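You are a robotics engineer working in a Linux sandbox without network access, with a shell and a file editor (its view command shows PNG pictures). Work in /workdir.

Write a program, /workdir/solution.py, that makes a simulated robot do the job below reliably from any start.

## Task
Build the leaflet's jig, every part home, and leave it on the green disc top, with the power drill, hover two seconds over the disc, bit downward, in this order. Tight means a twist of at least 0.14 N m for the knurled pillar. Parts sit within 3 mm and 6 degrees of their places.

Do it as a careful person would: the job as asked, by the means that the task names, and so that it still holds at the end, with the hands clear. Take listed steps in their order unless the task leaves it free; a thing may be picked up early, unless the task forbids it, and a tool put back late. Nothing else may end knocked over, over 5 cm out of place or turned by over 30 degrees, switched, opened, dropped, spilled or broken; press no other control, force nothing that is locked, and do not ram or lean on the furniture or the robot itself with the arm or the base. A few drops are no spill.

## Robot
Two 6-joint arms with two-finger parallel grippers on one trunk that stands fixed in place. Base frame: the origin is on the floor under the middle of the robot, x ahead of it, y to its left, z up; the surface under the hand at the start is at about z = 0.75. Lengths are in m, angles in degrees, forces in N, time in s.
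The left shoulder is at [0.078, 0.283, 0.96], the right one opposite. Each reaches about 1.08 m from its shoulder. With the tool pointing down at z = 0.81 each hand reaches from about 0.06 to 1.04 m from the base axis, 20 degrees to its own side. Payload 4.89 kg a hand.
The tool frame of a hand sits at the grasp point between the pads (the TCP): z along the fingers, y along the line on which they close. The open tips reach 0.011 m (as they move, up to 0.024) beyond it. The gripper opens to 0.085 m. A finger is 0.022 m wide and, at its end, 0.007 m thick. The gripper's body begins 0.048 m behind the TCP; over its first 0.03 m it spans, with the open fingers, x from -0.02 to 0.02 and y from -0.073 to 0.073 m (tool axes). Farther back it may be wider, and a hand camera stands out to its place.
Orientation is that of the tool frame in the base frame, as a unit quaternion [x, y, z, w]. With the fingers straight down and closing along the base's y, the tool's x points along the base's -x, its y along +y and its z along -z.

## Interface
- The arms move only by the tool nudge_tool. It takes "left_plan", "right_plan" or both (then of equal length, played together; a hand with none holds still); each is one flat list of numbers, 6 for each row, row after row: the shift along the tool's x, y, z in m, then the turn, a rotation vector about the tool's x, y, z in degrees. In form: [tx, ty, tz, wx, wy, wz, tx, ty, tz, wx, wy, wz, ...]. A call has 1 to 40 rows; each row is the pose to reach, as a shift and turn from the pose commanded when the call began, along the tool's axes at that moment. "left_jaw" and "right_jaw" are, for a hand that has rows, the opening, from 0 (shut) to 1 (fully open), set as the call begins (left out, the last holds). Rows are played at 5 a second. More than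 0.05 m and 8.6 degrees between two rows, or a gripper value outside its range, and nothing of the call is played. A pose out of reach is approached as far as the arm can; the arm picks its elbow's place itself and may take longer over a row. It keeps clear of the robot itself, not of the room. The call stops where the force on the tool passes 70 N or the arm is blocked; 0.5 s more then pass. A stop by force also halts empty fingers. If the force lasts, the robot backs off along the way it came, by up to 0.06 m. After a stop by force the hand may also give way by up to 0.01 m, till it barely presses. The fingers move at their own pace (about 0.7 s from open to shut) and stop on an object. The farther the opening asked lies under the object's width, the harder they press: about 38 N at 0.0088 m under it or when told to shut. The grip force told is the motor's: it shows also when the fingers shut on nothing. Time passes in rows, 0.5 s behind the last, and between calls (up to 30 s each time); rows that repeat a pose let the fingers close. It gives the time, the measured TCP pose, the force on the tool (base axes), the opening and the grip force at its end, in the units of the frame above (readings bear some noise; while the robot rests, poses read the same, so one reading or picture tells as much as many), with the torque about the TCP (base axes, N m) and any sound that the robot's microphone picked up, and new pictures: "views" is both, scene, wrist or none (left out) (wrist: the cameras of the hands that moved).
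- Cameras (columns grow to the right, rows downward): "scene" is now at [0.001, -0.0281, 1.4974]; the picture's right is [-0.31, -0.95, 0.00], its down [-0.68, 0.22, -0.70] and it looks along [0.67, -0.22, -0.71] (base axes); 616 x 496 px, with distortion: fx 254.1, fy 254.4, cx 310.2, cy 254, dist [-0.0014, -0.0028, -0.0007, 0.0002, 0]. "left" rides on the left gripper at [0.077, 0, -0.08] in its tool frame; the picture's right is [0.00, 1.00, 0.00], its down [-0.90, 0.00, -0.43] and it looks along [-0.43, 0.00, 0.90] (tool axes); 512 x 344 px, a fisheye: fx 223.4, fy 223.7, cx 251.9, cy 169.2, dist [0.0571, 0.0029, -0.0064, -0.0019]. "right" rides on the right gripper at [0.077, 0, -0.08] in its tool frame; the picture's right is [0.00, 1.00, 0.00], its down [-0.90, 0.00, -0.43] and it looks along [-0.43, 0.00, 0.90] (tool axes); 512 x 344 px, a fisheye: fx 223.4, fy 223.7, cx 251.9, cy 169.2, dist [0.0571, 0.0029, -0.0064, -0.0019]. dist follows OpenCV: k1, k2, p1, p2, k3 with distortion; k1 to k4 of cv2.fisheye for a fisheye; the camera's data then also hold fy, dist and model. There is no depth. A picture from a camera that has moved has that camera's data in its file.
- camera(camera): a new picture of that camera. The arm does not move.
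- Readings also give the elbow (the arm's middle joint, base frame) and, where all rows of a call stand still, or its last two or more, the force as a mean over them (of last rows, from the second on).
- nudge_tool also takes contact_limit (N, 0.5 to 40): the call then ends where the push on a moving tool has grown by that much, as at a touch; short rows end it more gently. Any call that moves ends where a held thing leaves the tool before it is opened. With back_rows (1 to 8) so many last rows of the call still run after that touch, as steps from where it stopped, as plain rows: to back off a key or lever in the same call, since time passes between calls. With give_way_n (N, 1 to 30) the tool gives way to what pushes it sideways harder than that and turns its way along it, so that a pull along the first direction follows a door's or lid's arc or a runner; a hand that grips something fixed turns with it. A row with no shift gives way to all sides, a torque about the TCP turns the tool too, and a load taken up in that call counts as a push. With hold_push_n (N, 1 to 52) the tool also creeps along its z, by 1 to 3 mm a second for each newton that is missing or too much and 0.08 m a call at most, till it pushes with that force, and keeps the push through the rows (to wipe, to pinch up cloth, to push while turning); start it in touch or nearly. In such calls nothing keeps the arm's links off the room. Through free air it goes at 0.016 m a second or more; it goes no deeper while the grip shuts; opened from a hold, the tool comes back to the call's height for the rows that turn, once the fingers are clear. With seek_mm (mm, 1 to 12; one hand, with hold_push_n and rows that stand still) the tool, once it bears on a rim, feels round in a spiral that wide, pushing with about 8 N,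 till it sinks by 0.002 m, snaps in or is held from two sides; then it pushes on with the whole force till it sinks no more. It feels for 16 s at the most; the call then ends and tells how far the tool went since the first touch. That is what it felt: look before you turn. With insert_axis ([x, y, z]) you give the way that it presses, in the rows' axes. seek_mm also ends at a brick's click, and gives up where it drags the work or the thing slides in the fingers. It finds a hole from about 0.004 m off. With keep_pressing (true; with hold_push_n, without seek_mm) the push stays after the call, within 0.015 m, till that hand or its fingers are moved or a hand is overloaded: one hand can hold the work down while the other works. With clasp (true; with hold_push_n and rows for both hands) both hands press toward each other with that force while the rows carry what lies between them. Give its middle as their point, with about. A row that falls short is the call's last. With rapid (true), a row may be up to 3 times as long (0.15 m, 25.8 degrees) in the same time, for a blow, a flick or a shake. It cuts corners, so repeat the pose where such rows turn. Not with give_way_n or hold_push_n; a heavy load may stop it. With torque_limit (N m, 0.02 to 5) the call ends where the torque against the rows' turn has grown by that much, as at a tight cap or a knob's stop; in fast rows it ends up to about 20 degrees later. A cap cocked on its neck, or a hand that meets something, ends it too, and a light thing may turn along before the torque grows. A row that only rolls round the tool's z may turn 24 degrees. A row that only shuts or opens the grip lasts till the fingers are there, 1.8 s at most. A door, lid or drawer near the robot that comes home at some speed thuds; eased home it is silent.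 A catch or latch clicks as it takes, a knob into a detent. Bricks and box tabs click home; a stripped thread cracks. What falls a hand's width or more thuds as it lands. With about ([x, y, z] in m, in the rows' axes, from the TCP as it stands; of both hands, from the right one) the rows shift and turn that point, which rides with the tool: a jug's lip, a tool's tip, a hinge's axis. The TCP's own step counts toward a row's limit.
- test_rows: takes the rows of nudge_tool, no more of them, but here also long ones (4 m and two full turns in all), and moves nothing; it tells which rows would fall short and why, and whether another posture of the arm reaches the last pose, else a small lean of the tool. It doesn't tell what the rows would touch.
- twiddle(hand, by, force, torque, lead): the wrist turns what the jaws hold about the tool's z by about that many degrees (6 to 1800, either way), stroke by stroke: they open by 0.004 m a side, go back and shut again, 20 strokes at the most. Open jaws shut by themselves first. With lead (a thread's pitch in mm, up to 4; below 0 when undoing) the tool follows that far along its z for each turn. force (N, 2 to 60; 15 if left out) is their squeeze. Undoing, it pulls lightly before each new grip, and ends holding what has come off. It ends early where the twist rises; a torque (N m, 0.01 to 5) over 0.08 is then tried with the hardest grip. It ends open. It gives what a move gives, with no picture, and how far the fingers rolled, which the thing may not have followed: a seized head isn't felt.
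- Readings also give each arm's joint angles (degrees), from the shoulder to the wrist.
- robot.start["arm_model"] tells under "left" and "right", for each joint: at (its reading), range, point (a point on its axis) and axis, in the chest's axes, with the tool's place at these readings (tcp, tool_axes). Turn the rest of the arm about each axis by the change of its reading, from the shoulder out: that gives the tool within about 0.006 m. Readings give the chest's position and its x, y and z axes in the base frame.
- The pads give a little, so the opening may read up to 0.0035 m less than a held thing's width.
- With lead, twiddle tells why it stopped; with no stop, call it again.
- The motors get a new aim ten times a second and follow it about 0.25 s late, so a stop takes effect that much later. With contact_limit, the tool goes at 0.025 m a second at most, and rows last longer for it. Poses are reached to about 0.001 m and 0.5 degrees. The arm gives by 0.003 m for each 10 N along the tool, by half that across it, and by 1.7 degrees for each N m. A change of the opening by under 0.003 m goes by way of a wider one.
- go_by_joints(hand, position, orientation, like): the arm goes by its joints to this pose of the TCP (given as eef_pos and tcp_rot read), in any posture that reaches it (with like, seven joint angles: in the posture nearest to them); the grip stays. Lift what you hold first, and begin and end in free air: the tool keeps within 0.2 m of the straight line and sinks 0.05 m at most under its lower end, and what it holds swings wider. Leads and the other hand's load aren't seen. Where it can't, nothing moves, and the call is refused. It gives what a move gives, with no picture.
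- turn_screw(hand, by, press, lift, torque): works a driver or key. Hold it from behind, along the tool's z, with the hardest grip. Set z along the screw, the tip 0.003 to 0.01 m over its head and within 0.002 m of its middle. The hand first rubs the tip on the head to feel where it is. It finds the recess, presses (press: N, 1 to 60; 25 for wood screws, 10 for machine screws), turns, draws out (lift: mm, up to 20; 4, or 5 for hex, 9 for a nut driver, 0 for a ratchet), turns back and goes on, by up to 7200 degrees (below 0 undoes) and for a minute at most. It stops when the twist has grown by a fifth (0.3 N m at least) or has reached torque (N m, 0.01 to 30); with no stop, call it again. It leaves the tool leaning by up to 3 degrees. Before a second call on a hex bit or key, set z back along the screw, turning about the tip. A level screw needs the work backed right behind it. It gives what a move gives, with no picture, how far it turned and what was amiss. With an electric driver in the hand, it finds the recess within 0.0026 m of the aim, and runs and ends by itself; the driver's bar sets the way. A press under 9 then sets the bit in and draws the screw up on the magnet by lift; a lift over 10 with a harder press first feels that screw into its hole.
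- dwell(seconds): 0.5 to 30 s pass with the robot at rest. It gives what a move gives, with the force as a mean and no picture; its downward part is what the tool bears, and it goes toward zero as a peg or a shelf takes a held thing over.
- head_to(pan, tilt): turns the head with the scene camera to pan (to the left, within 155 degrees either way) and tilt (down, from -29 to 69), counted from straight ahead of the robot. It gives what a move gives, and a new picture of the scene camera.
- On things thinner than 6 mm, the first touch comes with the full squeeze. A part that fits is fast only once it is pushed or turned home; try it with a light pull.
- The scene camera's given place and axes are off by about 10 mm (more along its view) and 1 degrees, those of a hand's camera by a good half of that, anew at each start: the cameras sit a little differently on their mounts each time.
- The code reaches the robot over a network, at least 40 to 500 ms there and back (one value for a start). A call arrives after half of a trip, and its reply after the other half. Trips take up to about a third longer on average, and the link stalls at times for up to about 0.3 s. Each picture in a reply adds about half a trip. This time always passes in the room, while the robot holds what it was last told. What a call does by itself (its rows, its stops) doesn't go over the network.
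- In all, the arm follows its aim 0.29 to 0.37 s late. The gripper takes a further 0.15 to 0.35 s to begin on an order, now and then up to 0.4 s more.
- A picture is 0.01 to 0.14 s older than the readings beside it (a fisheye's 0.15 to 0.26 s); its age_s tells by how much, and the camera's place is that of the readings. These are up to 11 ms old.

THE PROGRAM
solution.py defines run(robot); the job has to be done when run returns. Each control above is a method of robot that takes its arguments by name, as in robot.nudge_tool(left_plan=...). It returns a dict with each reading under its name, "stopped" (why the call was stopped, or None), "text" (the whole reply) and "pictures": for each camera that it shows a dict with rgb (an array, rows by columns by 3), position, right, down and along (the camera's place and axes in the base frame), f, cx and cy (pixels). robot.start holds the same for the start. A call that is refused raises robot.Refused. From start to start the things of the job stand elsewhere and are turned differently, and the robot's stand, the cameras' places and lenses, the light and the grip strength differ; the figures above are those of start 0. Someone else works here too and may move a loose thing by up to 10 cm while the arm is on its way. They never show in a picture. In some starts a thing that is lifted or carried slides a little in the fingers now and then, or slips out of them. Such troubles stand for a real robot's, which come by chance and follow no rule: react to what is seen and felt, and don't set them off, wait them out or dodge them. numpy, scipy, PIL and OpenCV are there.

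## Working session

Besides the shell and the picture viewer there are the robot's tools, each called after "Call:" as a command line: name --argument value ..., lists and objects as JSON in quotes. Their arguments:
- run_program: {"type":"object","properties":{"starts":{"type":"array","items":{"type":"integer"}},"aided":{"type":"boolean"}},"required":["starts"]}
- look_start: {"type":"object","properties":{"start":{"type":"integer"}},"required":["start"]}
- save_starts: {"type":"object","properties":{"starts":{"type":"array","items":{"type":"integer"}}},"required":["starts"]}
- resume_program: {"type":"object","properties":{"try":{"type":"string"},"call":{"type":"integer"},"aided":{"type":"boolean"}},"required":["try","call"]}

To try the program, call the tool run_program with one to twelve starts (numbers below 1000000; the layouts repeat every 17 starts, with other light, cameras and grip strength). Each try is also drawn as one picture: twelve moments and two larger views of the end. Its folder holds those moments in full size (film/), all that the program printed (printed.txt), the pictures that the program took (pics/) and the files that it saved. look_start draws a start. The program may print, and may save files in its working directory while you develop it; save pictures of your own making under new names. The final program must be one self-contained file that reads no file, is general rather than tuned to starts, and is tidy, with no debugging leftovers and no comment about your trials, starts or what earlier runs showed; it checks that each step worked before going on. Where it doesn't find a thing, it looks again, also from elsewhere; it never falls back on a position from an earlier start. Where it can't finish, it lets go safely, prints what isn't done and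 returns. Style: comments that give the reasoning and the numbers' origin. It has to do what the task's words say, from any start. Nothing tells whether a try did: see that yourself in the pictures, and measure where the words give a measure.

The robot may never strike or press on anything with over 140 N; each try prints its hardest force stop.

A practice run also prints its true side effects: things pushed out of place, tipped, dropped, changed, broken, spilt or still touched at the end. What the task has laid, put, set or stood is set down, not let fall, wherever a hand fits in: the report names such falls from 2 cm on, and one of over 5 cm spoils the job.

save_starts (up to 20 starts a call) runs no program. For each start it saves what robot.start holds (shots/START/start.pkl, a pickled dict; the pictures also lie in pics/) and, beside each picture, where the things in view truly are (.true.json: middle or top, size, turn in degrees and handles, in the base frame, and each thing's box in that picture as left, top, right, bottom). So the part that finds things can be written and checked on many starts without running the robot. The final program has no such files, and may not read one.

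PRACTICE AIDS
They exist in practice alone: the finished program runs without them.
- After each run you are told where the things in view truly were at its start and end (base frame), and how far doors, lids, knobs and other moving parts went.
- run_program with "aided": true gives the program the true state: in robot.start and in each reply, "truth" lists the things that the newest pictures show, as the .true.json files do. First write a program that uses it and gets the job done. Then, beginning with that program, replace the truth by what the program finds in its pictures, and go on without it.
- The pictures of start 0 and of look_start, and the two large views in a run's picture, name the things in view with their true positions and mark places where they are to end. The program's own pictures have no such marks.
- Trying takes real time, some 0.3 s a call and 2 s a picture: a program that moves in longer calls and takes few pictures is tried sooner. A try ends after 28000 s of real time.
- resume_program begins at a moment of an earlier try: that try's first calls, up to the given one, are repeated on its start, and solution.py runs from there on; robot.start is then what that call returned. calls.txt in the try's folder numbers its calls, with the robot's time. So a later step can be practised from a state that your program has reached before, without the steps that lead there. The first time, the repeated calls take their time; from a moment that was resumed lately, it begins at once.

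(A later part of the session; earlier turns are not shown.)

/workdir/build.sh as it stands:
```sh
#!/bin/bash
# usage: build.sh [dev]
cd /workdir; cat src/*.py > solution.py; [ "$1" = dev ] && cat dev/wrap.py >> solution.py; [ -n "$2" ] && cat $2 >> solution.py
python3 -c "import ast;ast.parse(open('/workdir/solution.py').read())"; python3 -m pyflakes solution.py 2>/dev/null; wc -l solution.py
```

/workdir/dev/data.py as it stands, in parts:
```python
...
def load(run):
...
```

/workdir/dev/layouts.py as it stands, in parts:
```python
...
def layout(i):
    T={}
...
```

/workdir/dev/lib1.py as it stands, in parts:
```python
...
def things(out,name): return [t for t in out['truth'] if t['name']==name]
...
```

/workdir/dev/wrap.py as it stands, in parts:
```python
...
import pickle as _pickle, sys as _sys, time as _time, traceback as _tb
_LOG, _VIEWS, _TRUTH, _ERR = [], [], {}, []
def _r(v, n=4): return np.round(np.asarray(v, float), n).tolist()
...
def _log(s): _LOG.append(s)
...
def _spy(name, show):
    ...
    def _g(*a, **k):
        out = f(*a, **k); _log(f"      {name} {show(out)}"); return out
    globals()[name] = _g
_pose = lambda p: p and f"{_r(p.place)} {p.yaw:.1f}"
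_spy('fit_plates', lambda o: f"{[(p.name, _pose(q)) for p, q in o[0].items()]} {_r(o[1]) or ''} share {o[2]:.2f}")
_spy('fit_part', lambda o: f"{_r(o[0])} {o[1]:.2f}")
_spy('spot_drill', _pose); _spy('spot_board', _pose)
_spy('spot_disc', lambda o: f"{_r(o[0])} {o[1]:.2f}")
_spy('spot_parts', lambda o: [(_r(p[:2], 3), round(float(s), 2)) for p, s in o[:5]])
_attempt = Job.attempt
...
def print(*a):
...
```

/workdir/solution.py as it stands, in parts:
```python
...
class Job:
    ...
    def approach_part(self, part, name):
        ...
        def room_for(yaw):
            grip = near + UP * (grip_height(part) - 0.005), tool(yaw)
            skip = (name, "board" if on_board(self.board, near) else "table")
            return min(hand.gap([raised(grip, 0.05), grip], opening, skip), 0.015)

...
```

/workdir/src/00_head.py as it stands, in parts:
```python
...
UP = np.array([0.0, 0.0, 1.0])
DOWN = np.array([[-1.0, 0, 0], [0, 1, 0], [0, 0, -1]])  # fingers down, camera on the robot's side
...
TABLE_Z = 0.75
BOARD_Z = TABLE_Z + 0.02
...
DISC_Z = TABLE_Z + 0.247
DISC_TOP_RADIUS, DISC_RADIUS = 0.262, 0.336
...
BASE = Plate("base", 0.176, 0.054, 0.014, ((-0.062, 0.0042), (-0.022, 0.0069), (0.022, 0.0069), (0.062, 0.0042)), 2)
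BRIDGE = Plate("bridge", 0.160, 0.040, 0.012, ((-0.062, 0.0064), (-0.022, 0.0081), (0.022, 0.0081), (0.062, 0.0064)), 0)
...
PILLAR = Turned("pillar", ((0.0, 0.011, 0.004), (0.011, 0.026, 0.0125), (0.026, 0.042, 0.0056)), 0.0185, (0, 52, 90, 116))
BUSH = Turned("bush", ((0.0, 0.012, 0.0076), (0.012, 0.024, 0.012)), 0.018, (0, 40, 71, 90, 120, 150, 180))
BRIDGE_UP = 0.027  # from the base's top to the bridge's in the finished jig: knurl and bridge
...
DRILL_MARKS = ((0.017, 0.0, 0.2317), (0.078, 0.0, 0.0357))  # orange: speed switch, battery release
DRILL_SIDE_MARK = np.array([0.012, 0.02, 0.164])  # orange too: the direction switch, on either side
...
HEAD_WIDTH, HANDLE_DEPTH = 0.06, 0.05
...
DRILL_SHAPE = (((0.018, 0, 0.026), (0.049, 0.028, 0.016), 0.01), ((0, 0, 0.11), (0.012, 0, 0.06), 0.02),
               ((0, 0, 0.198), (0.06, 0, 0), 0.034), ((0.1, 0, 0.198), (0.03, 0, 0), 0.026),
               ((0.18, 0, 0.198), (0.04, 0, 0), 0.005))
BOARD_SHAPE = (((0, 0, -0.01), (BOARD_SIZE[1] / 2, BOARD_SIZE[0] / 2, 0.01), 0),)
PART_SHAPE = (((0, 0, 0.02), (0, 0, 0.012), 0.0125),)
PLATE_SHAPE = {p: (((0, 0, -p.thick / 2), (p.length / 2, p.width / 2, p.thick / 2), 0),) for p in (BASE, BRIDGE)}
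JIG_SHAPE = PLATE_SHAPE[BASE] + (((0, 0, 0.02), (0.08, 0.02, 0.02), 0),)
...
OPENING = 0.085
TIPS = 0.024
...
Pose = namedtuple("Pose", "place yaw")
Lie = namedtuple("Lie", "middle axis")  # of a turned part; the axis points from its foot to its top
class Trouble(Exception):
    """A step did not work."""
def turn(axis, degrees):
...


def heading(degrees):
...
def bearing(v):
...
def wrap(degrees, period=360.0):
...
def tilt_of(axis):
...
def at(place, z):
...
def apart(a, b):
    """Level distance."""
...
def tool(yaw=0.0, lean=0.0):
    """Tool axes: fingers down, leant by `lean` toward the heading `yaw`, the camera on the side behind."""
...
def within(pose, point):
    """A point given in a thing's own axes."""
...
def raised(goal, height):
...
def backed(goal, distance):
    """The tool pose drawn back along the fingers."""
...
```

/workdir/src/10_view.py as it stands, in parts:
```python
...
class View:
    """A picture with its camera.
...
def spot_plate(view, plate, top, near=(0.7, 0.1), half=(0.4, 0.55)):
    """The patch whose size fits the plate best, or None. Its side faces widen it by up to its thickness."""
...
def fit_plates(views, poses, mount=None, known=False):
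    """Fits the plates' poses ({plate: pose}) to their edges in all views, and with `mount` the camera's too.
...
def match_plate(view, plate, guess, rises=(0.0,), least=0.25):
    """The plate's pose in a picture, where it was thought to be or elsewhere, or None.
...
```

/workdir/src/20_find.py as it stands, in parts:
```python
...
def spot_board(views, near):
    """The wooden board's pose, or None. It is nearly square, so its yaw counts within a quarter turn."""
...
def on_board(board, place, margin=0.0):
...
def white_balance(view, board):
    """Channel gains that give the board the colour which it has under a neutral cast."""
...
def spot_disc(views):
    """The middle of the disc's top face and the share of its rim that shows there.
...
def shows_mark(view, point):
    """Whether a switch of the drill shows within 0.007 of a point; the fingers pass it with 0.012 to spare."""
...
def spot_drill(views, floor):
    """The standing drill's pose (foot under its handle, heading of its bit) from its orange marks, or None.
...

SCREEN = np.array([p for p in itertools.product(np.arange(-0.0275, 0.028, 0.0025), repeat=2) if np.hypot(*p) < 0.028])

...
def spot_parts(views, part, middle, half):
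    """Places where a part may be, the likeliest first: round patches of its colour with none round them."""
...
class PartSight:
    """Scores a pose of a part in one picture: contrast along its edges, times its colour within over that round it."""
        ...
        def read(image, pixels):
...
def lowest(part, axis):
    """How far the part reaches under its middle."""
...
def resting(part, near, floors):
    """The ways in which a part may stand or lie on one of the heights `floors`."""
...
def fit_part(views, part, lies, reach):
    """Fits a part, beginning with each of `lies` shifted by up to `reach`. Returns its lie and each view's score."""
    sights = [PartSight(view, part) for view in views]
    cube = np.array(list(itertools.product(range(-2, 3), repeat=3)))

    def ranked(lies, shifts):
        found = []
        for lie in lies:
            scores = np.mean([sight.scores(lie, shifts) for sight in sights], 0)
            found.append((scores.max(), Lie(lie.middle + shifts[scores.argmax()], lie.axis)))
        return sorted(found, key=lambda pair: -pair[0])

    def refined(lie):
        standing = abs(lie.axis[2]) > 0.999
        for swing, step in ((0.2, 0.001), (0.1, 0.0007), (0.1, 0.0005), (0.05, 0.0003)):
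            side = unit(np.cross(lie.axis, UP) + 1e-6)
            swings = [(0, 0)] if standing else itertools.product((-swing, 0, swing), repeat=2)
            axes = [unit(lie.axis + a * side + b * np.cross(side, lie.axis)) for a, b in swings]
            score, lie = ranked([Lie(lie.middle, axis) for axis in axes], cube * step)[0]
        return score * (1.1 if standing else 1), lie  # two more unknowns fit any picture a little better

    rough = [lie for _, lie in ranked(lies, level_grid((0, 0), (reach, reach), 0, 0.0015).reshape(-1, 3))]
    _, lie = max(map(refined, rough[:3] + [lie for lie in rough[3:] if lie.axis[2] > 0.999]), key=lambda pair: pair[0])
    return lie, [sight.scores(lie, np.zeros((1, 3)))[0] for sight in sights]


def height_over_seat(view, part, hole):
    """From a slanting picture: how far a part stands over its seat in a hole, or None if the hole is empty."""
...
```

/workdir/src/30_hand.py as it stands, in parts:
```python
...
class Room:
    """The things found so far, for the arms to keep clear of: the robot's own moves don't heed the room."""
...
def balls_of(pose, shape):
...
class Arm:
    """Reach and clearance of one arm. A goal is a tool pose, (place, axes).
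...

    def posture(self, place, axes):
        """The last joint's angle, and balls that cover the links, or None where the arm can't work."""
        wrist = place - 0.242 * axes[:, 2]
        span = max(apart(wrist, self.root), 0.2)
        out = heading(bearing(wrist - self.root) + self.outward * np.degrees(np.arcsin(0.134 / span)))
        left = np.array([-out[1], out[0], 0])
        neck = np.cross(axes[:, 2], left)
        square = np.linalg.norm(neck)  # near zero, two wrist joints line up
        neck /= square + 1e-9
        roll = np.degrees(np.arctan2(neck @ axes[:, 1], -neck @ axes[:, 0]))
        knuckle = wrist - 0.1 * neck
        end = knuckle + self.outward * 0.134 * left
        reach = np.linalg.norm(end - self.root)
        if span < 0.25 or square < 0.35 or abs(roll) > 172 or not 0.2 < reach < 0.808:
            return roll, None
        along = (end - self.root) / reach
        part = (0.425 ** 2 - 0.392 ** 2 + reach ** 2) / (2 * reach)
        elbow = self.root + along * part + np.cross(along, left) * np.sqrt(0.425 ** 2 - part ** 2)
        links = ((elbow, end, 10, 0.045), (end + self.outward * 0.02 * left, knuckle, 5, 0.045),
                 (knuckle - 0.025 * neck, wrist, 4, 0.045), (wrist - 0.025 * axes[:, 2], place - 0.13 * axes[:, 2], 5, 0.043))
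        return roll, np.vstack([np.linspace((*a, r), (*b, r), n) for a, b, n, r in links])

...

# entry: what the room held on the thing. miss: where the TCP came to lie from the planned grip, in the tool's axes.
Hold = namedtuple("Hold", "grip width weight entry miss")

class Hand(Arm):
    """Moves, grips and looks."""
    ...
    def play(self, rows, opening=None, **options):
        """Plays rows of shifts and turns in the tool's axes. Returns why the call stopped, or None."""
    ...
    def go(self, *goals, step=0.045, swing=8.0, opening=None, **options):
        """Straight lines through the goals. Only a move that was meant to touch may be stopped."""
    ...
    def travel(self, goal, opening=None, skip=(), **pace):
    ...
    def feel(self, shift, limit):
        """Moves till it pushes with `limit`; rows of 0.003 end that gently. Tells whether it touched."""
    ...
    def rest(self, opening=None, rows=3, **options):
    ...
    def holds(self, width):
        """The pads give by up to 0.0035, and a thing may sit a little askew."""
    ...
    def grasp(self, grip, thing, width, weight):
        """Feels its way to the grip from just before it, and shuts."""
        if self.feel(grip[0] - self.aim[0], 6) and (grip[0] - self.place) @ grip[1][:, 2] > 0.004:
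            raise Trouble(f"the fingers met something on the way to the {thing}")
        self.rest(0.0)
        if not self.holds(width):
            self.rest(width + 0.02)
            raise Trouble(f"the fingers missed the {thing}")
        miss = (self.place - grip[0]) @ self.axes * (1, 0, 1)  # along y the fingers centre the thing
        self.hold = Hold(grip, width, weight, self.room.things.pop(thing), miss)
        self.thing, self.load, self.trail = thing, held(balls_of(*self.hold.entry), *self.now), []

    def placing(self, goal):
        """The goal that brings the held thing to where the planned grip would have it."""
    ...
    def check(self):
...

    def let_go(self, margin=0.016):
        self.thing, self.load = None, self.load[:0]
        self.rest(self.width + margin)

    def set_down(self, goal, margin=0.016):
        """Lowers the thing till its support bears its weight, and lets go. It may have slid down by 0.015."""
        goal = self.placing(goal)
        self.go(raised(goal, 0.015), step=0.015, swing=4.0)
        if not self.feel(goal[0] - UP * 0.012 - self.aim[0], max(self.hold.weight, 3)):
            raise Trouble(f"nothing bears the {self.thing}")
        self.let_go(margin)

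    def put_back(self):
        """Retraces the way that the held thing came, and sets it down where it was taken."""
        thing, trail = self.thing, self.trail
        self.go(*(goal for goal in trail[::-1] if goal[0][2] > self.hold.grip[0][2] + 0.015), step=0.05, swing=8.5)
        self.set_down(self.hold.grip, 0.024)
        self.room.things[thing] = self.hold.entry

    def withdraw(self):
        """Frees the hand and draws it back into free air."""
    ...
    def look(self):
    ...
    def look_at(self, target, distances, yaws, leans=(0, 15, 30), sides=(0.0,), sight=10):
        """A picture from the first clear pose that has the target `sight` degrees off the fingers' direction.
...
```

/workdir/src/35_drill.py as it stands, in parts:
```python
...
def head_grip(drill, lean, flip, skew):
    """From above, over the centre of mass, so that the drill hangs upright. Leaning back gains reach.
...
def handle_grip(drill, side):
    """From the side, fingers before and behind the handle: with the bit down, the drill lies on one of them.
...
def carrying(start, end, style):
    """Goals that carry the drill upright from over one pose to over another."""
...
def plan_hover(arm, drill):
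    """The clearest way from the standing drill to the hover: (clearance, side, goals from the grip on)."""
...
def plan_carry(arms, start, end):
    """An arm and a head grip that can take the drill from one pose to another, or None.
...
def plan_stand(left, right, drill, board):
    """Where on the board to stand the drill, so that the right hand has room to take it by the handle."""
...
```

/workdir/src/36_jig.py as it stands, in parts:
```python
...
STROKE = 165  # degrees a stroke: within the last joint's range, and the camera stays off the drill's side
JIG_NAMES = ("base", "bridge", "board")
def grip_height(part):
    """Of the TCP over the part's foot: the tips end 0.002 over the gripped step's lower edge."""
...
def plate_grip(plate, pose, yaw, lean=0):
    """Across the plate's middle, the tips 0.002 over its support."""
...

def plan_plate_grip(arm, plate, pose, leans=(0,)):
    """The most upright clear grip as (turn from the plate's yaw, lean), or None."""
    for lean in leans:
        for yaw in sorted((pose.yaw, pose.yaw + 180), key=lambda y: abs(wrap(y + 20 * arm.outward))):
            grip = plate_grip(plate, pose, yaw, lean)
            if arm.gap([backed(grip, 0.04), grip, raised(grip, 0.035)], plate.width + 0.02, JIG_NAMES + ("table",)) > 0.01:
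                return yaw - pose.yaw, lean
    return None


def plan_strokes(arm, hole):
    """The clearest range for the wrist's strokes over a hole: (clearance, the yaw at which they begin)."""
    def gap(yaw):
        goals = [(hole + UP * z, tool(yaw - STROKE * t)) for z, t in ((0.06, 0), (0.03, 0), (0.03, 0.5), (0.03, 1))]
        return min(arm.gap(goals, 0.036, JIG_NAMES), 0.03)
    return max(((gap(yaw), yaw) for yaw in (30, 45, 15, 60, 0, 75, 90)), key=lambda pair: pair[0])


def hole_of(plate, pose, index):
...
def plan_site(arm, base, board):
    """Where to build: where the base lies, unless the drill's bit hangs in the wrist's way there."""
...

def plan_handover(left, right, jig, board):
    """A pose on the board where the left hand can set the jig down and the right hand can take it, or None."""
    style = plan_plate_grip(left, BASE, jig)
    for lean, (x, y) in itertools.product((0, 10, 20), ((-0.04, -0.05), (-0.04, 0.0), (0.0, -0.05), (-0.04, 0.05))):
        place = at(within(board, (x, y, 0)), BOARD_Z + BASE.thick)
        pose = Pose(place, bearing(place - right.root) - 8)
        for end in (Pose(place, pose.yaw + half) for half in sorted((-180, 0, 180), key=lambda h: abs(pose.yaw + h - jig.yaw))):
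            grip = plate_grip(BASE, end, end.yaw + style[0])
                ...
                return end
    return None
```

```bash
cd /workdir && cat > dev/ed.py <<'E'
def sub(path, old, new, count=1):
    s=open(path).read(); assert s.count(old)>=1,(path,old[:60]); open(path,'w').write(s.replace(old,new,count))
def between(path, a, b, new):
    s=open(path).read(); i=s.index(a); j=s.index(b,i) if b else len(s); open(path,'w').write(s[:i]+new+s[j:])
E
python3 - <<'E'
exec(open('/workdir/dev/ed.py').read())
p='src/30_hand.py'
between(p,"                self.trail += rows[:1 + np","            self.check()","""                self.trail += rows[:np.argmin([np.linalg.norm(p - self.place) for p, _ in rows])] if stopped else rows
""")
between(p,"    def check(self)","    def let_go",'''    def check(self):
        thing = self.thing
        if thing and (self.width < 0.004 or "left the tool" in (self.reply["stopped"] or "")):
            self.lost = thing, self.place
            self.let_go(0.04)
            raise Trouble(f"the {thing} slipped out of the fingers")
        if thing and not self.holds(self.hold.width):
            self.hold = self.hold._replace(width=self.width)
            raise Trouble(f"the {thing} shifted in the fingers")

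''')
p='src/36_jig.py'
between(p,"def plate_grip",'def plate_grip','''def plan_part_grip(arm, part, lie, name):
    """The clearest grip from above on a standing part, and the opening for it; or None."""
    place = lie.middle + UP * (grip_height(part) - part.middle)
    for opening in (0.046, 0.034):
        def gap(yaw):
            return min(arm.gap([(place + UP * 0.05, tool(yaw)), (place, tool(yaw))], opening, (name,)), 0.005)
        yaw = max((0, -30, 30, -60, 60, -90, 90), key=gap)
        if gap(yaw) > 0.0015:
            return (place, tool(yaw)), opening
    return None


def fingertip_grip(middle, yaw, lean, flip):
    """On the flanks of a part that lies: the tips end 0.004 past its middle, so they clear its support at any lean."""
    axes = tool(yaw, lean) @ turn("z", flip)
    return middle - axes[:, 2] * (TIPS - 0.004), axes


def plan_righting(arm, part, lie, name, spots):
    """A grip on a fallen part and the goals that stand it on one of the spots: (grip, way, goal), or None.

    The hand leans toward the part's foot to take it and the other way to set it down, about half of the tilt
    each time. Where that can't be done at once, the part is first laid on its side, pointing a handier way.
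    """
    def clear(goal):
        return arm.gap([backed(goal, 0.05), goal], 0.038, (name,), slack=0.006) > 0.008

    tilt = tilt_of(lie.axis)
    yaws = [bearing(-lie.axis)] if tilt < 172 else range(0, 360, 45)
    for end_tilt, end_yaws in ((0, range(0, 360, 30)), (90, (40, -40, 140, -140))):
        swing, height = tilt - end_tilt, lowest(part, turn("y", end_tilt) @ UP)
        for off, flip, yaw in itertools.product((0, 10, -10, 20, -20, 30, -30, 45, -45), (180, 0), yaws):
            lean = swing / 2 + off
            grip = fingertip_grip(lie.middle, yaw, lean, flip)
            if max(abs(lean), abs(lean - swing)) > 65 or not clear(grip):
                continue
            for spot, end_yaw in itertools.product(spots, sorted(end_yaws, key=lambda y: abs(wrap(y - yaw)))):
                goal = fingertip_grip(spot + UP * height, end_yaw, lean - swing, flip)
                way = [raised(grip, 0.05), fingertip_grip(at(lie.middle, BOARD_Z + 0.06), yaw, 0, flip),
                       fingertip_grip(at(spot, BOARD_Z + 0.06), end_yaw, 0, flip), raised(goal, 0.035)]
                if clear(goal) and arm.gap(way, 0.025, (name,)) > 0.012:
                    return grip, way, goal
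    return None


''')
between(p,"    sites = [Pose(base.place + (x","    return max([base]",'''    yaw = base.yaw + wrap(board.yaw + 90 - base.yaw, 180)
    sites = [Pose(within(board, (x, y, BASE.thick)), yaw) for x in (0.075, 0.063, -0.06) for y in (0, 0.015, 0.03, 0.045, 0.06)]
    sites = [s for s in sites if arm.room.gap(balls_of(s, PLATE_SHAPE[BASE]), ("base", "board", "table")) > 0.018]
''')
E
cat > src/40_job.py <<'E'


# ---------------------------------------------------------------- the job

TRIES = 6  # of each step


class Job:
    def __init__(self, robot):
        self.robot, self.room = robot, Room()
        self.left, self.right = Hand(robot, "left", self.room), Hand(robot, "right", self.room)
        self.board = self.drill = self.drill_home = None
        self.plates = {}  # plate: pose
        self.fitted = set()  # (part, hole) for what has been let go in its hole
        self.bridged = False
        self.unsure = False  # about where the loose parts are

    def attempt(self, step, *args):
        """Every step begins with empty hands and a look, so after a mishap it can begin again."""
        for _ in range(TRIES):
            try:
                step(*args)
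                return True
            except Trouble as why:
                print(f"{step.__name__.replace('_', ' ')}: {why}")
                self.recover()
        return False

    def recover(self):
        self.unsure = True
        for hand in (self.left, self.right):
            for _ in range(3):
                try:
                    hand.withdraw()
                    break
                except Trouble as why:
                    print(f"drawing back: {why}")
            if hand.lost:
                self.note_fall(*hand.lost)
                hand.lost = None

    def note_fall(self, name, place):
        """What fell is sought under the place where the hand lost it."""
        place = at(place, self.floor(place))
        if name == "drill":
            self.note_drill(Pose(place, self.drill.yaw))
        for plate in (plate for plate in (BASE, BRIDGE) if plate.name == name):
            self.note(plate, Pose(place + UP * plate.thick, self.plates[plate].yaw))

    def park(self, hand):
        goal = np.array([0.42, 0.52 * hand.outward, 1.2]), DOWN
        if np.linalg.norm(goal[0] - hand.place) > 0.05:
            hand.travel(goal)

    def floor(self, place):
        if apart(place, self.room.disc) < DISC_RADIUS:
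            return DISC_Z
        return BOARD_Z if on_board(self.board, place) else TABLE_Z

    def note(self, plate, pose):
        """Once the bridge is on, the two plates' poses go together."""
        poses = {plate: pose}
        if self.bridged:
            base = pose.place - UP * BRIDGE_UP * (plate is BRIDGE)
            poses = {BASE: Pose(base, pose.yaw), BRIDGE: Pose(base + UP * BRIDGE_UP, pose.yaw)}
            self.room.things.pop("bridge", None)
        self.plates.update(poses)
        plate = BASE if self.bridged else plate
        self.room.things[plate.name] = self.plates[plate], JIG_SHAPE if plate is BASE and self.fitted else PLATE_SHAPE[plate]

    def note_drill(self, pose):
        self.drill = pose
        self.room.things["drill"] = pose, DRILL_SHAPE

    def note_part(self, name, lie):
        self.room.things[name] = Pose(lie.middle, 0), PART_SHAPE

    # ------------------------------------------------------------ finding things

    def survey(self):
        # Till the drill is found, the hands stay above its height everywhere over the table.
        self.room.things = {"unseen": (Pose(np.array([0.9, 0.0, TABLE_Z]), 0), (((0, 0, 0), (0.5, 1.0, 0.25), 0),))}
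        self.plates = {}
        first = [View(picture) for picture in self.robot.start["pictures"].values()]
        self.find_disc(first)
        near = self.find_plates(first)
        self.park(self.left)
        right = [self.right.look_at(near, (0.36, 0.42, 0.5, 0.6), (bearing(near - self.right.root) + off,), (15, 30, 40))
                 for off in (-35, 35)]
        self.park(self.right)
        # The loose parts lie before the board and beside it; the drill stands behind it, toward the disc.
        views = self.overview(near + (-0.11, 0, 0), 0.37)
        views += filter(None, [self.left.look_at(near + (0.19, -0.18, 0.12), (0.36, 0.42, 0.5), (yaw,), (20, 35), sight=25)
                               for yaw in (-10, -50)])
        self.calibrate(self.left, views)
        self.board = spot_board(views, self.plates[BRIDGE].place)
        if self.board is None:
            raise Trouble("the board is not in sight")
        self.room.things["board"] = self.board, BOARD_SHAPE
        self.balance(self.left, views)
        self.note_drill(spot_drill(views, TABLE_Z) or self.search_drill(self.left, near + (0.19, -0.18, -0.03), -25))
        del self.room.things["unseen"]
        self.note_loose(views[:3])
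        # Near pictures with the wrist rolled either way tell the camera's shift from its tilt.
        views += filter(None, [self.left.look_at(self.plates[BRIDGE].place, (0.17, 0.21, 0.27, 0.36), yaws, (0,), (0.0, 0.05))
                               for yaws in ((-85, -60), (45, 25))])
        self.calibrate(self.left, views)
        right = list(filter(None, right))
        self.calibrate(self.right, right, known=True)
        self.balance(self.right, right)

    def overview(self, middle, distance):
        return list(filter(None, [self.left.look_at(middle + (0, y, 0), distance + np.array([0, 0.05, 0.12]), (0, -30))
                                  for y in (0.08, -0.08, -0.22)]))

    def find_disc(self, first):
        for target in (spot_disc(first)[0], (0.7, -0.45, DISC_Z), (0.7, -0.15, DISC_Z), (0.55, -0.7, DISC_Z)):
            views = [self.right.look_at(np.array(target), (0.34, 0.42, 0.5), (yaw,), sight=25) for yaw in (-20, 20)]
            if all(views):
                middle, share = spot_disc(views)
                if share > 0.2:
                    self.room.disc = middle
                    return
        raise Trouble("the disc is not in sight")

    def find_plates(self, first):
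        """A rough place between the two plates, from the first pictures or else from a sweep of the left hand."""
        sweep = (self.left.look_at(np.array([x, y, BOARD_Z]), (0.42, 0.5), (0,))
                 for x, y in ((0.7, 0.25), (0.7, 0.0), (0.6, 0.5), (0.9, 0.2)))
        for view in filter(None, itertools.chain(first, sweep)):
            poses = [spot_plate(view, plate, BOARD_Z + plate.thick) for plate in (BASE, BRIDGE)]
            if all(poses) and apart(poses[0].place, poses[1].place) < 0.2:
                return (poses[0].place + poses[1].place) / 2
        raise Trouble("the jig's plates are not in sight")

    def calibrate(self, hand, views, known=False):
        """Finds how the hand's camera really sits: only then do the plates' edges agree in all its pictures."""
        poses = self.plates or {plate: next(filter(None, (spot_plate(v, plate, BOARD_Z + plate.thick) for v in views)), None)
                                for plate in (BASE, BRIDGE)}
        if not (views and all(poses.values())):
            raise Trouble("the jig's plates are not in sight")
        poses, mount, share = fit_plates(views, poses, hand.mount, known)
        if share < 0.25:
            raise Trouble(f"the {hand.side} camera's pictures of the plates don't agree")
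        hand.mount = mount
        for plate, pose in poses.items():
            self.note(plate, Pose(pose.place, wrap(pose.yaw + 90, 180) - 90))

    def balance(self, hand, views):
        hand.balance = white_balance(views[1 % len(views)], self.board)
        for view in views:
            view.balance = hand.balance

    def loose(self, part):
        return [name for name in self.room.things if name.startswith(part.name)]

    def forget(self, part):
        for name in self.loose(part):
            del self.room.things[name]

    def note_loose(self, views, ruled_out=()):
        """Notes where the parts that are still to be fitted seem to be, the likeliest first."""
        for part in (PILLAR, BUSH):
            self.forget(part)
            taken = [place for place in ruled_out] + [self.hole(*fit) for fit in self.fitted if fit[0] is part]
            found = [place for place in spot_parts(views, part, self.board.place + (-0.05, -0.04, 0), (0.3, 0.4))
                     if all(apart(place, other) > 0.025 for other in taken)]
            for n, place in enumerate(found[:2 - sum(fit[0] is part for fit in self.fitted)]):
                self.note_part(f"{part.name} {n + 1}", Lie(place, UP))
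        self.unsure = False

    def find_part(self, part):
        """The name and lie of a loose part. After a mishap, and where none is found, the hand looks round."""
        ruled_out = []
        sweeps = [(-0.08, 0.37), (-0.18, 0.29), (0.02, 0.29), (-0.12, 0.25), (0.12, 0.37)]  # (x from the board, height)
        for sweep in sweeps if self.unsure else [None] + sweeps:
            views = sweep and self.overview(self.board.place + (sweep[0], 0, 0), sweep[1])
            for _ in range(2 if views else 1):
                if views:
                    self.note_loose(views, ruled_out)
                for name in self.loose(part)[:1]:
                    near = self.room.things.pop(name)[0].place
                    lie = self.inspect(part, near)
                    if lie:
                        self.note_part(name, lie)
                        return name, lie
                    ruled_out.append(near)
        raise Trouble(f"no {part.name} is in sight")

    def inspect(self, part, near):
        """Two near looks, from straight above and aslant, tell how a part lies there, if one does."""
        views = [self.left.look_at(near, (0.17, 0.22, 0.3), yaws, (0,), sight=sight)
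                 for yaws, sight in (((0, -45, 45), 0), ((-45, 0, 45, -90), 30))]
        if not all(views):
            return None
        floors = {self.floor(near + 0.02 * heading(yaw)) for yaw in range(0, 360, 60)}
        floors |= {pose.place[2] for plate, pose in self.plates.items()
                   if np.all(abs((near - pose.place) @ turn("z", pose.yaw))[:2] < (plate.length / 2, plate.width / 2))}
        lie, scores = fit_part(views, part, resting(part, near, floors), 0.018)
        if np.mean(scores) < 0.14 or any(apart(lie.middle, self.hole(*fit)) < 0.01 for fit in self.fitted):
            return None
        return lie

    def hole(self, part, index):
        plate = BASE if part is PILLAR else BRIDGE
        return hole_of(plate, self.plates[plate], index)

    def locate(self, hand, plate, yaws, sides=(0.0, 0.06, -0.06), leans=(0, 15, 30)):
        """Looks at a plate from near by; if it isn't there, from farther off and other sides. Returns the picture."""
        for distances, off in (((0.17, 0.21, 0.27, 0.36), 0), ((0.3, 0.38, 0.45), 40), ((0.38, 0.45), -30)):
            for _ in range(2):  # a plate that is found elsewhere gets another look
                guess = self.plates[plate]
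                view = hand.look_at(guess.place, distances, [yaw + off for yaw in yaws], leans, sides)
                pose = view and match_plate(view, plate, guess, (0.0, TABLE_Z - BOARD_Z, BOARD_Z - TABLE_Z))
                if not pose:
                    break
                self.note(plate, pose)
                if apart(pose.place, guess.place) < 0.03 and off == 0:
                    return view
                distances, off = (0.17, 0.21, 0.27, 0.36), 0
        raise Trouble(f"the {plate.name} is not in sight")

    def confirm(self, hand, plate):
        """A last picture from just over a plate, as someone may have moved it meanwhile."""
        pose = match_plate(hand.look(), plate, self.plates[plate], least=0.1)
        if pose is None or apart(pose.place, self.plates[plate].place) > 0.004:
            raise Trouble(f"the {plate.name} is no longer where it was")

    def search_drill(self, hand, near, facing):
        """Pictures from both sides of the bit show both marks; more are taken till they do."""
        views = []
        for off, distances in ((22, (0.3, 0.36, 0.44)), (-22, (0.3, 0.36, 0.44)), (-50, (0.33, 0.42, 0.5)),
                               (45, (0.33, 0.42, 0.5)), (0, (0.45, 0.55)), (-80, (0.4, 0.5))):
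            views += filter(None, [hand.look_at(near + UP * 0.16, distances, (facing + off,), (20, 35), sight=25)])
            for floor in (TABLE_Z, BOARD_Z):
                pose = spot_drill(views, floor)
                if pose and self.floor(pose.place) == floor:
                    return pose
        raise Trouble("the drill is not in sight")

    # ------------------------------------------------------------ taking things

    def take_part(self, part):
        """Grips a loose part from above. One that has fallen over is first stood up."""
        hand = self.left
        name, lie = self.find_part(part)
        for _ in range(4):
            if tilt_of(lie.axis) < 9:
                plan = plan_part_grip(hand, part, lie, name)
                if plan is None:
                    raise Trouble(f"there is no room to grip the {name}")
                self.grip_part(part, name, lie, *plan)
                hand.go(raised(plan[0], 0.05), step=0.02)
                return
            lie = self.inspect(part, self.stand_up(part, name, lie))
            if lie is None:
                break
            self.note_part(name, lie)
        raise Trouble(f"the {name} does not stand")

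    def grip_part(self, part, name, lie, grip, opening):
        hand = self.left
        hand.travel(backed(grip, 0.05), opening)
        if PartSight(hand.look(), part).scores(lie, CUBE * 0.0005).max() < 0.08:
            raise Trouble(f"the {name} is no longer where it was")
        hand.go(backed(grip, 0.03), step=0.02)
        hand.grasp(grip, name, 2 * part.steps[1][2], 1)

    def stand_up(self, part, name, lie):
        """Returns where the part was set down: on the board's free front strip, between its holes, if there is room."""
        hand = self.left
        spots = [within(self.board, (x, y, 0)) for x in (-0.085, -0.055) for y in (0, 0.065, -0.065)]
        spots += [at(within(self.board, (-0.17, y, 0)), TABLE_Z) for y in (0, 0.07, -0.07)]
        spots = [spot for spot in spots if self.room.gap(np.array([[*spot, 0]]), (name, "board", "table")) > 0.025]
        plan = plan_righting(hand, part, lie, name, spots)
        if plan is None:
            raise Trouble(f"there is no room to take the fallen {name}")
        grip, way, goal = plan
        self.grip_part(part, name, lie, grip, 0.038)
        hand.go(*way, step=0.03)
        hand.set_down(goal, 0.012)
        hand.go(backed(hand.now, 0.05), step=0.02)
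        return goal[0] + goal[1][:, 2] * (TIPS - 0.004)

    def take_plate(self, hand, plate, leans=(0,)):
        """Grips a plate across its middle and lifts it clear. Returns the grip's turn from the plate, and its lean."""
        top = BRIDGE if self.bridged else plate  # the bridge hides most of the base
        self.locate(hand, top, (self.plates[top].yaw + 180 * (self.plates[top].yaw * hand.outward > 60), -45 * hand.outward, 0))
        pose = self.plates[plate]
        style = plan_plate_grip(hand, plate, pose, leans)
        if style is None:
            raise Trouble(f"there is no room to grip the {plate.name}")
        grip = plate_grip(plate, pose, pose.yaw + style[0], style[1])
        hand.travel(backed(grip, 0.05), plate.width + 0.022)
        self.confirm(hand, top)
        hand.go(backed(grip, 0.03), step=0.02)
        hand.grasp(grip, plate.name, plate.width, 6 if self.bridged else 3)
        hand.go(raised(grip, 0.025), step=0.015)
        return style

    def move_base(self, hand, end, leans=(0,)):
        """Carries the base, with all that is on it, to a pose."""
        off, lean = self.take_plate(hand, BASE, leans)
        goals = [plate_grip(BASE, end, end.yaw + half, lean) for half in (0, 180)]
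        goal = max(goals, key=lambda goal: goal[1][:, 1] @ hand.axes[:, 1])
        hand.travel(raised(goal, 0.025), step=0.03, swing=6.0)
        hand.set_down(goal)
        self.note(BASE, Pose(end.place, bearing(goal[1][:, 1]) - 90 - off))
        hand.go(backed(hand.now, 0.05), step=0.02)

    # ------------------------------------------------------------ building the jig

    def enter(self, goal, push):
        """Lowers what the hand holds onto the jig. `goal` has it on the rim. Returns how deep it went in."""
        hand = self.left
        goal = hand.placing(goal)
        hand.go(raised(goal, 0.01), step=0.015)
        if not hand.feel(-UP * 0.031, 4):
            raise Trouble(f"the {hand.thing} met nothing")
        if goal[0][2] - hand.place[2] < 0.003:
            hand.rest(rows=4, hold_push_n=push, seek_mm=4)
        return goal[0][2] - hand.place[2]

    def over_seat(self, part, index):
        """Looks at a part that was let go in its hole. Returns how far it stands over its seat, None if it is gone."""
        view = self.locate(self.left, BASE if part is PILLAR else BRIDGE, (0, -30, 30, -60), leans=(25, 15))
        height = height_over_seat(view, part, self.hole(part, index))
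        if height is None:
            self.fitted.discard((part, index))
        return height

    def fit_pillar(self, index):
        hand, stub = self.left, PILLAR.steps[0][1]
        if (PILLAR, index) not in self.fitted or self.over_seat(PILLAR, index) is None:
            site = plan_site(hand, self.plates[BASE], self.board)
            if site is not self.plates[BASE]:
                self.move_base(hand, site)
            self.take_part(PILLAR)
            self.locate(hand, BASE, (0, -30, -60))
        hole = self.hole(PILLAR, index)
        gap, yaw = plan_strokes(hand, hole)
        if gap < 0.005:
            raise Trouble("the wrist has no room to turn the pillar")
        # The tips then stay 0.0035 over the base, and the pads cover the knurl from the thread's start to its seat.
        grip = hole + UP * (grip_height(PILLAR) - stub + 0.0015), tool(yaw)
        hand.travel(raised(grip, 0.06), None if hand.thing else 0.04)
        self.confirm(hand, BASE)
        if hand.thing:
            if not 0.003 < self.enter((hole + UP * grip_height(PILLAR), tool(yaw)), 6) < 0.009:
                raise Trouble("the pillar did not find its hole")
            hand.let_go(0.012)
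            self.fitted.add((PILLAR, index))
            self.note(BASE, self.plates[BASE])
            hand.go((at(hand.place, grip[0][2]), hand.axes), step=0.01)
        else:
            hand.feel(-UP * 0.06, 6)
        try:
            self.screw(hand.now)
        finally:
            hand.rest(0.04)
            hand.go(raised(hand.now, 0.045), step=0.02)
        height = self.over_seat(PILLAR, index)
        if height is None or height > 0.0025:
            raise Trouble("the pillar is not down on the base")

    def stroke(self, by, opening, shift, per_row=24, **options):
        """Sets the fingers, shifts along the tool, then rolls the wrist. Tells whether the twist ended it."""
        n = int(np.ceil(abs(by) / per_row))
        rows = [(0, 0, 0, 0, 0, 0)] * 2 + [(0, 0, shift, 0, 0, by * i / n) for i in range(n + 1)]
        stopped = self.left.play(rows, opening, **options)
        if stopped and "torque" not in stopped:
            raise Trouble(f"the left hand was stopped: {stopped}")
        return bool(stopped)

    def screw(self, grip):
        """Runs the pillar down, then tightens it. Pressing on it keeps the loose base from turning along.

        The thread takes four turns. The arm gives 0.3 mm a newton, so 0.0015 presses with 5 N.
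        """
        hand = self.left
        for _ in range(14):
            seated = self.stroke(STROKE, 0.0, 0.0015, torque_limit=0.1)
            if not hand.holds(2 * PILLAR.steps[1][2]):
                raise Trouble("the pillar is not between the fingers")
            if not seated:
                self.stroke(-STROKE, 0.036, -0.0015)
                continue
            hand.rest(0.036)
            hand.go(grip, swing=8.5)
            # 0.14 N m is asked for; the rest is for the sensor's noise. A weak grip slips just under the limit.
            if self.stroke(45, 0.0, 0.003, 2.5, torque_limit=0.2) or hand.twist > 0.17:
                return
            self.stroke(-45, 0.036, -0.003)
        raise Trouble("the pillar does not come tight")

    def fit_bridge(self):
        hand = self.left
        self.forget(PILLAR)
        self.take_plate(hand, BRIDGE)
        hand.go(raised(hand.now, 0.04))
        # The bridge would hide the base from above, so the last look is from beside it.
        self.locate(hand, BASE, (wrap(self.plates[BASE].yaw + 90, 180) - 90,), (0.07, -0.07))
        base = self.plates[BASE]
        goal = max((plate_grip(BRIDGE, Pose(base.place + UP * BRIDGE_UP, 0), base.yaw + half) for half in (0, 180)),
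                   key=lambda goal: goal[1][:, 1] @ hand.axes[:, 1])
        pins = PILLAR.steps[2][1] - PILLAR.steps[2][0]
        hand.travel(raised(goal, pins + 0.025))
        self.enter(raised(goal, pins), 8)
        hand.rest(rows=5, hold_push_n=10)
        if abs(hand.place[2] - hand.placing(goal)[0][2]) > 0.0025:
            raise Trouble("the bridge does not go down over the pins")
        hand.let_go()
        self.bridged = True
        self.note(BASE, base)
        hand.go(raised(hand.now, 0.045), step=0.02)

    def fit_bush(self, index):
        hand, shank = self.left, BUSH.steps[0][1]
        height = self.over_seat(BUSH, index) if (BUSH, index) in self.fitted else None
        if height is None:
            self.take_part(BUSH)
            self.locate(hand, BRIDGE, (wrap(self.plates[BRIDGE].yaw + 90, 180) - 90, -45, 0))
        goal = self.hole(BUSH, index) + UP * grip_height(BUSH), tool(wrap(self.plates[BRIDGE].yaw + 90, 180) - 90)
        hand.travel(raised(goal, 0.05), None if hand.thing else 0.036)
        self.confirm(hand, BRIDGE)
        hand.heard = ""
        if hand.thing:
            if self.enter(goal, 8) < 0.003:
                raise Trouble("the bush did not find its hole")
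        else:
            hand.feel(UP * (height - shank - 0.05), 6)
            hand.rest(0.0)
        hand.rest(rows=5, hold_push_n=14 if hand.thing else 22)
        # The fingers open before the hand rises: even a light pull unclicks the bush.
        hand.let_go(0.012)
        self.fitted.add((BUSH, index))
        hand.go(raised(hand.now, 0.045), step=0.02)
        height = self.over_seat(BUSH, index)
        if height is None or height > (0.0025 if "snap" in hand.heard else 0.001):
            raise Trouble("the bush did not click in")

    # ------------------------------------------------------------ to the disc

    def jig_to_disc(self):
        hand, disc, leans = self.right, self.room.disc, (0, 10, 20)
        self.forget(BUSH)
        if not plan_plate_grip(hand, BASE, self.plates[BASE], leans):
            self.park(hand)
            middle = plan_handover(self.left, hand, self.plates[BASE], self.board)
            if middle is None:
                raise Trouble("there is no place for the jig that both hands reach")
            self.move_base(self.left, middle)
        self.park(self.left)
        # 0.085 to the right of the middle, the jig is well on the top and 0.05 clear of the hovering bit.
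        along = bearing(disc - hand.root)
        self.move_base(hand, Pose(disc + 0.085 * heading(along - 90) + UP * BASE.thick, along), leans)
        self.locate(hand, BRIDGE, (along, along + 40))

    # ------------------------------------------------------------ the drill

    def locate_drill(self, hand):
        self.park(self.right if hand is self.left else self.left)
        self.note_drill(self.search_drill(hand, self.drill.place, self.drill.yaw + 180))

    def take_drill(self, hand, grip, before, width, mark, lifted):
        hand.travel(before, OPENING)
        if not shows_mark(hand.look(), within(self.drill, mark)):
            raise Trouble("the drill is no longer where it was")
        hand.go((grip[0] + (before[0] - grip[0]) * 0.5, grip[1]), step=0.02)
        hand.grasp(grip, "drill", width, 16)
        hand.go(lifted, step=0.006)
        hand.rest()
        hand.check()
        if hand.force[2] > -12:  # it weighs 17 N
            raise Trouble("the drill stayed behind")

    def carry_drill(self, end):
        plan = plan_carry((self.left, self.right), self.drill, end)
        if plan:
            self.locate_drill(plan[0])
            plan = plan_carry(plan[:1], self.drill, end)
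        if plan is None:
            raise Trouble("the drill is out of reach")
        hand, style = plan
        start, grip, way = self.drill, head_grip(self.drill, *style), carrying(self.drill, end, style)
        self.take_drill(hand, grip, raised(backed(grip, 0.03), 0.05), HEAD_WIDTH, DRILL_MARKS[0], way[0])
        self.drill_home = self.drill_home or start
        hand.go(*way[1:], step=0.02, swing=4.0)
        hand.set_down(head_grip(end, *style), OPENING)
        self.note_drill(end)
        hand.go(raised(backed(hand.now, 0.03), 0.05), step=0.02)

    def hover_drill(self):
        hand = self.right
        if plan_hover(hand, self.drill)[0] < 0.008:
            stand = plan_stand(self.left, hand, self.drill, self.board)
            if stand is None:
                raise Trouble("there is no place for the drill that the right hand reaches")
            self.carry_drill(stand)
        self.locate_drill(self.left)
        self.park(self.left)
        gap, side, way = plan_hover(hand, self.drill)
        if gap < 0.008:
            raise Trouble("the right hand has no room to take the drill")
        grip = handle_grip(self.drill, side)
        self.take_drill(hand, grip, backed(grip, 0.08), HANDLE_DEPTH, DRILL_SIDE_MARK * (1, side, 1), way[0])
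        hand.go(*way[1:3], step=0.03, swing=5.0)
        hand.go(way[3], step=0.015)
        hand.read(self.robot.dwell(seconds=3))
        hand.check()
        hand.put_back()
        hand.go(backed(hand.now, 0.08), step=0.02)

    def return_drill(self):
        if self.drill_home:
            self.carry_drill(self.drill_home)

    def clear_hands(self):
        self.park(self.left)
        self.park(self.right)


def run(robot):
    job = Job(robot)
    steps = [(job.survey,), (job.fit_pillar, 0), (job.fit_pillar, 3), (job.fit_bridge,), (job.fit_bush, 1),
             (job.fit_bush, 2), (job.jig_to_disc,), (job.hover_drill,), (job.return_drill,)]
    while steps and job.attempt(*steps[0]):
        steps.pop(0)
    if steps:
        print("Not done:", ", ".join(step[0].__name__.replace("_", " ") for step in steps))
    job.attempt(job.clear_hands)
E
python3 - <<'E'
exec(open('/workdir/dev/ed.py').read())
sub('src/00_head.py',"PART_SHAPE = (((0, 0, 0.02), (0, 0, 0.012), 0.0125),)","PART_SHAPE = (((0, 0, 0.003), (0, 0, 0.006), 0.015),)  # about its middle")
sub('src/20_find.py',"SCREEN = ","CUBE = np.array(list(itertools.product(range(-2, 3), repeat=3)))\nSCREEN = ")
sub('src/20_find.py',"    cube = np.array(list(itertools.product(range(-2, 3), repeat=3)))\n","")
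sub('src/20_find.py',"cube * step","CUBE * step")
p='dev/wrap.py'
sub(p,'''_spy('fit_part', lambda o: f"{_r(o[0])} {o[1]:.2f}")''','''_spy('fit_part', lambda o: f"{_r(o[0].middle)} tilt {tilt_of(o[0].axis):.0f} az {bearing(o[0].axis):.0f} {_r(o[1], 2)}")
_spy('height_over_seat', lambda o: o if o is None else round(o * 1000, 1)); _spy('match_plate', _pose); _spy('shows_mark', str)''')
sub(p,'''[(_r(p[:2], 3), round(float(s), 2)) for p, s in o[:5]]''','''[_r(p[:2], 3) for p in o[:4]]''')
sub(p,'''        out = f(*a, **k); _log(f"      {name} {show(out)}"); return out''','''        out = f(*a, **k)
        if name == 'fit_plates' and len(a) < 3: _SHARES.append(round(float(out[2]), 2)); return out
        _log(f"      {name} {show(out)} {_SHARES or ''}"); _SHARES.clear(); return out''')
sub(p,"_LOG, _VIEWS,","_SHARES = []\n_LOG, _VIEWS,")
E
grep -h "torque_limit" runs/013_start6/log.txt | grep stopped | sed -E "s/.*(g=[0-9.]+)/\1/" | cut -c1-260 | head -3; ./build.sh dev
```

```text
g=37.6 ['stopped in row 10 (left hand): the torque grew by the amount asked; the commanded pose is now the measured one']
g=37.7 ['stopped in row 7 (left hand): the torque grew by the amount asked; the commanded pose is now the measured one']
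g=37.8 ['stopped in row 10 (left hand): the torque grew by the amount asked; the commanded pose is now the measured one']
1660 solution.py
```

```bash
cd /workdir && export OMP_NUM_THREADS=1 && python3 - <<'E'
exec(open('/workdir/dev/ed.py').read())
p='src/30_hand.py'
sub(p,'''    def posture(self''','''    def handy(self, yaw):
        """Of the two yaws at which the fingers close along the same line, the one that turns the wrist less."""
        return wrap(yaw + 20 * self.outward, 180) - 20 * self.outward

    def posture(self''')
sub(p,'"grip width weight entry miss"','"grip opening width weight entry miss"')
sub(p,'''# entry: what the room held on the thing. miss:''','''# opening: before the grip. entry: the thing's pose and shape. miss:''')
sub(p,'''where the TCP came to lie from the planned grip, in the tool's axes.''','''from the planned grip to the TCP, in the tool's axes.''')
sub(p,'''        self.rest(0.0)
        if not self.holds(width):
            self.rest(width + 0.02)''','''        opening = self.width
        self.rest(0.0)
        if not self.holds(width):
            self.rest(opening)''')
sub(p,"Hold(grip, width,","Hold(grip, opening, width,")
sub(p,'''    def let_go(self, margin=0.016):
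        self.thing, self.load = None, self.load[:0]
        self.rest(self.width + margin)
''','''    def let_go(self, opening):
        self.thing, self.load = None, self.load[:0]
        self.rest(opening)
''')
sub(p,"self.let_go(0.04)","self.let_go(self.hold.opening)")
sub(p,"def set_down(self, goal, margin=0.016):","def set_down(self, goal):")
sub(p,"self.let_go(margin)","self.let_go(self.hold.opening)")
sub(p,"self.set_down(self.hold.grip, 0.024)","self.set_down(self.hold.grip)")
sub(p,"max(self.hold.weight, 3)","self.hold.weight")
p='src/36_jig.py'
sub(p,"def plan_part_grip(arm, part, lie, name):","def plan_part_grip(arm, part, lie, skip):")
sub(p,"opening, (name,)), 0.005)","opening, skip), 0.015)")
sub(p,"if gap(yaw) > 0.0015:","if gap(yaw) > 0.002:")
between(p,"def plan_plate_grip","def plan_strokes",'''def plan_plate_grip(arm, plate, pose, leans=(0,)):
    """The most upright clear grip as (yaw, lean), or None."""
    for lean, yaw in itertools.product(leans, (arm.handy(pose.yaw), arm.handy(pose.yaw) + 180)):
        grip = plate_grip(plate, pose, yaw, lean)
        if arm.gap([backed(grip, 0.04), grip, raised(grip, 0.035)], plate.width + 0.02, JIG_NAMES + ("table",)) > 0.01:
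            return yaw, lean
    return None


''')
between(p,"def plan_handover",None,'''def plan_handover(left, right, board):
    """A pose on the board where the left hand can set the jig down and the right hand can take it, or None."""
    for lean, (x, y) in itertools.product((0, 10, 20), ((-0.04, -0.05), (-0.04, 0.0), (0.0, -0.05), (-0.04, 0.05))):
        place = within(board, (x, y, BASE.thick))
        pose = Pose(place, bearing(place - right.root) - 8)
        if plan_plate_grip(left, BASE, pose) and plan_plate_grip(right, BASE, pose, (lean,)):
            return pose
    return None
''')
p='src/40_job.py'
sub(p,"plan = plan_part_grip(hand, part, lie, name)",'plan = plan_part_grip(hand, part, lie, (name, "board" if on_board(self.board, lie.middle) else "table"))')
sub(p,"2 * part.steps[1][2], 1)","2 * part.steps[1][2], 3)")
sub(p,"hand.set_down(goal, 0.012)","hand.set_down(goal)")
sub(p,"Returns the grip's turn from the plate, and its lean.","Returns the hand's yaw and lean.")
sub(p,"(self.plates[top].yaw + 180 * (self.plates[top].yaw * hand.outward > 60), -45 * hand.outward, 0))","(hand.handy(self.plates[top].yaw), -45 * hand.outward, 0))")
sub(p,"grip = plate_grip(plate, pose, pose.yaw + style[0], style[1])","grip = plate_grip(plate, pose, *style)")
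between(p,"        off, lean = self.take_plate","        hand.travel(raised(goal, 0.025), step",'''        yaw, lean = self.take_plate(hand, BASE, leans)
        goal = plate_grip(BASE, end, hand.handy(end.yaw), lean)
''')
sub(p,"Pose(end.place, bearing(goal[1][:, 1]) - 90 - off))","Pose(end.place, self.plates[BASE].yaw + hand.handy(end.yaw) - yaw))")
sub(p,"hand.let_go(0.012)\n            self.fitted","hand.let_go(0.037)\n            self.fitted")
sub(p,"hand.let_go(0.012)","hand.let_go(0.036)")
sub(p,"        hand.let_go()\n","        hand.let_go(BRIDGE.width + 0.016)\n")
between(p,"        self.locate(hand, BASE, (wrap(","        pins =",'''        self.locate(hand, BASE, (hand.handy(self.plates[BASE].yaw),), (0.07, -0.07))
        base = self.plates[BASE]
        goal = plate_grip(BRIDGE, Pose(base.place + UP * BRIDGE_UP, base.yaw), hand.handy(base.yaw))
''')
sub(p,"(wrap(self.plates[BRIDGE].yaw + 90, 180) - 90, -45, 0)","(hand.handy(self.plates[BRIDGE].yaw), -45, 0)")
sub(p,"tool(wrap(self.plates[BRIDGE].yaw + 90, 180) - 90)","tool(hand.handy(self.plates[BRIDGE].yaw))")
sub(p,"plan_handover(self.left, hand, self.plates[BASE], self.board)","plan_handover(self.left, hand, self.board)")
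sub(p,"hand.set_down(head_grip(end, *style), OPENING)","hand.set_down(head_grip(end, *style))")
sub(p,"            taken = [place for place in ruled_out] + [","            taken = list(ruled_out) + [")
between(p,"def run(robot)",None,'''def run(robot):
    job = Job(robot)
    steps = [(job.survey,), (job.fit_pillar, 0), (job.fit_pillar, 3), (job.fit_bridge,), (job.fit_bush, 1),
             (job.fit_bush, 2), (job.jig_to_disc,), (job.hover_drill,)]
    while steps and job.attempt(*steps[0]):
        steps.pop(0)
    steps += [(step,) for step in (job.return_drill, job.clear_hands) if not job.attempt(step)]
    if steps:
        print("Not done:", ", ".join(step[0].__name__.replace("_", " ") for step in steps))
''')
E
./build.sh dev; cat > dev/plan4.py <<'E'
exec(open('/workdir/dev/data.py').read())
from layouts import layout
st=pickle.load(open('/workdir/shots/0/start.pkl','rb'))
room=Room(); La,Ra=Arm(st,'left',room),Arm(st,'right',room)
rng=np.random.default_rng(0); from collections import Counter; C=Counter(); tmax=0
for i in range(17):
    T=layout(i); b=np.array(T['jig base'][0]['centre']); D=T['power drill'][0]
    room.disc=at(T['round green disc'][0]['centre'],DISC_Z); d=Pose(at(D['centre'],TABLE_Z),D['yaw'])
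    board=Pose(at(b+[-0.075,0,0],BOARD_Z),0); base=Pose(at(b,0.784),-90)
    room.things={'board':(board,BOARD_SHAPE),'drill':(d,DRILL_SHAPE),'base':(base,PLATE_SHAPE[BASE]),'bridge':(Pose(at(b+[-0.083,0,0],0.782),-90),PLATE_SHAPE[BRIDGE])}
    s=plan_site(La,base,board); h=plan_handover(La,Ra,board)
    print(i,(s.place-base.place)[:2].round(3),[(round(g,3),y) for g,y in (plan_strokes(La,hole_of(BASE,s,k)) for k in (0,3))],'direct',plan_plate_grip(Ra,BASE,s,(0,10,20)),h and ((h.place-board.place)[:2].round(2).tolist(),round(h.yaw),plan_plate_grip(La,BASE,h)[0]//1,plan_plate_grip(Ra,BASE,h,(0,10,20))[1]))
    spots=[within(board,(x,y,0)) for x in (-0.085,-0.055) for y in (0,0.065,-0.065)]+[at(within(board,(-0.17,y,0)),TABLE_Z) for y in (0,0.07,-0.07)]
    for k in range(8):
        part=(PILLAR,BUSH)[k%2]; tilt=rng.choice(((52,90,90,116),(71,90,180))[k%2]); axis=turn('z',rng.uniform(0,360))@turn('y',tilt)@UP
        while True:
            p=board.place+(rng.uniform(-0.24,-0.04),rng.uniform(-0.25,0.13),0); lie=Lie(at(p,(BOARD_Z if on_board(board,p) else TABLE_Z)+lowest(part,axis)),axis)
            if room.gap(np.array([[*lie.middle,0.012]]))>-0.0001: break
        t0=time.time(); r=plan_righting(La,part,lie,'x',spots); res='fail'
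        if r:
            R=r[2][1]@r[0][1].T; ax=R@axis; res='one'
            if tilt_of(ax)>1:
                l2=Lie(r[2][0]+r[2][1][:,2]*(TIPS-0.004),ax); r2=plan_righting(La,part,l2,'x',spots)
                res='two' if r2 and tilt_of(r2[2][1]@r2[0][1].T@ax)<1 else 'stuck'
        tmax=max(tmax,time.time()-t0); C[res]+=1
        if res in('fail','stuck'): print('   ',res,part.name,tilt,round(bearing(axis)),(p-board.place)[:2].round(3))
print(C,tmax)
E
python3 dev/plan4.py
```

```text
1659 solution.py
Still running in the background as job /tmp/bash_jobs.1000/61dea24f991c (pid 3943).
```

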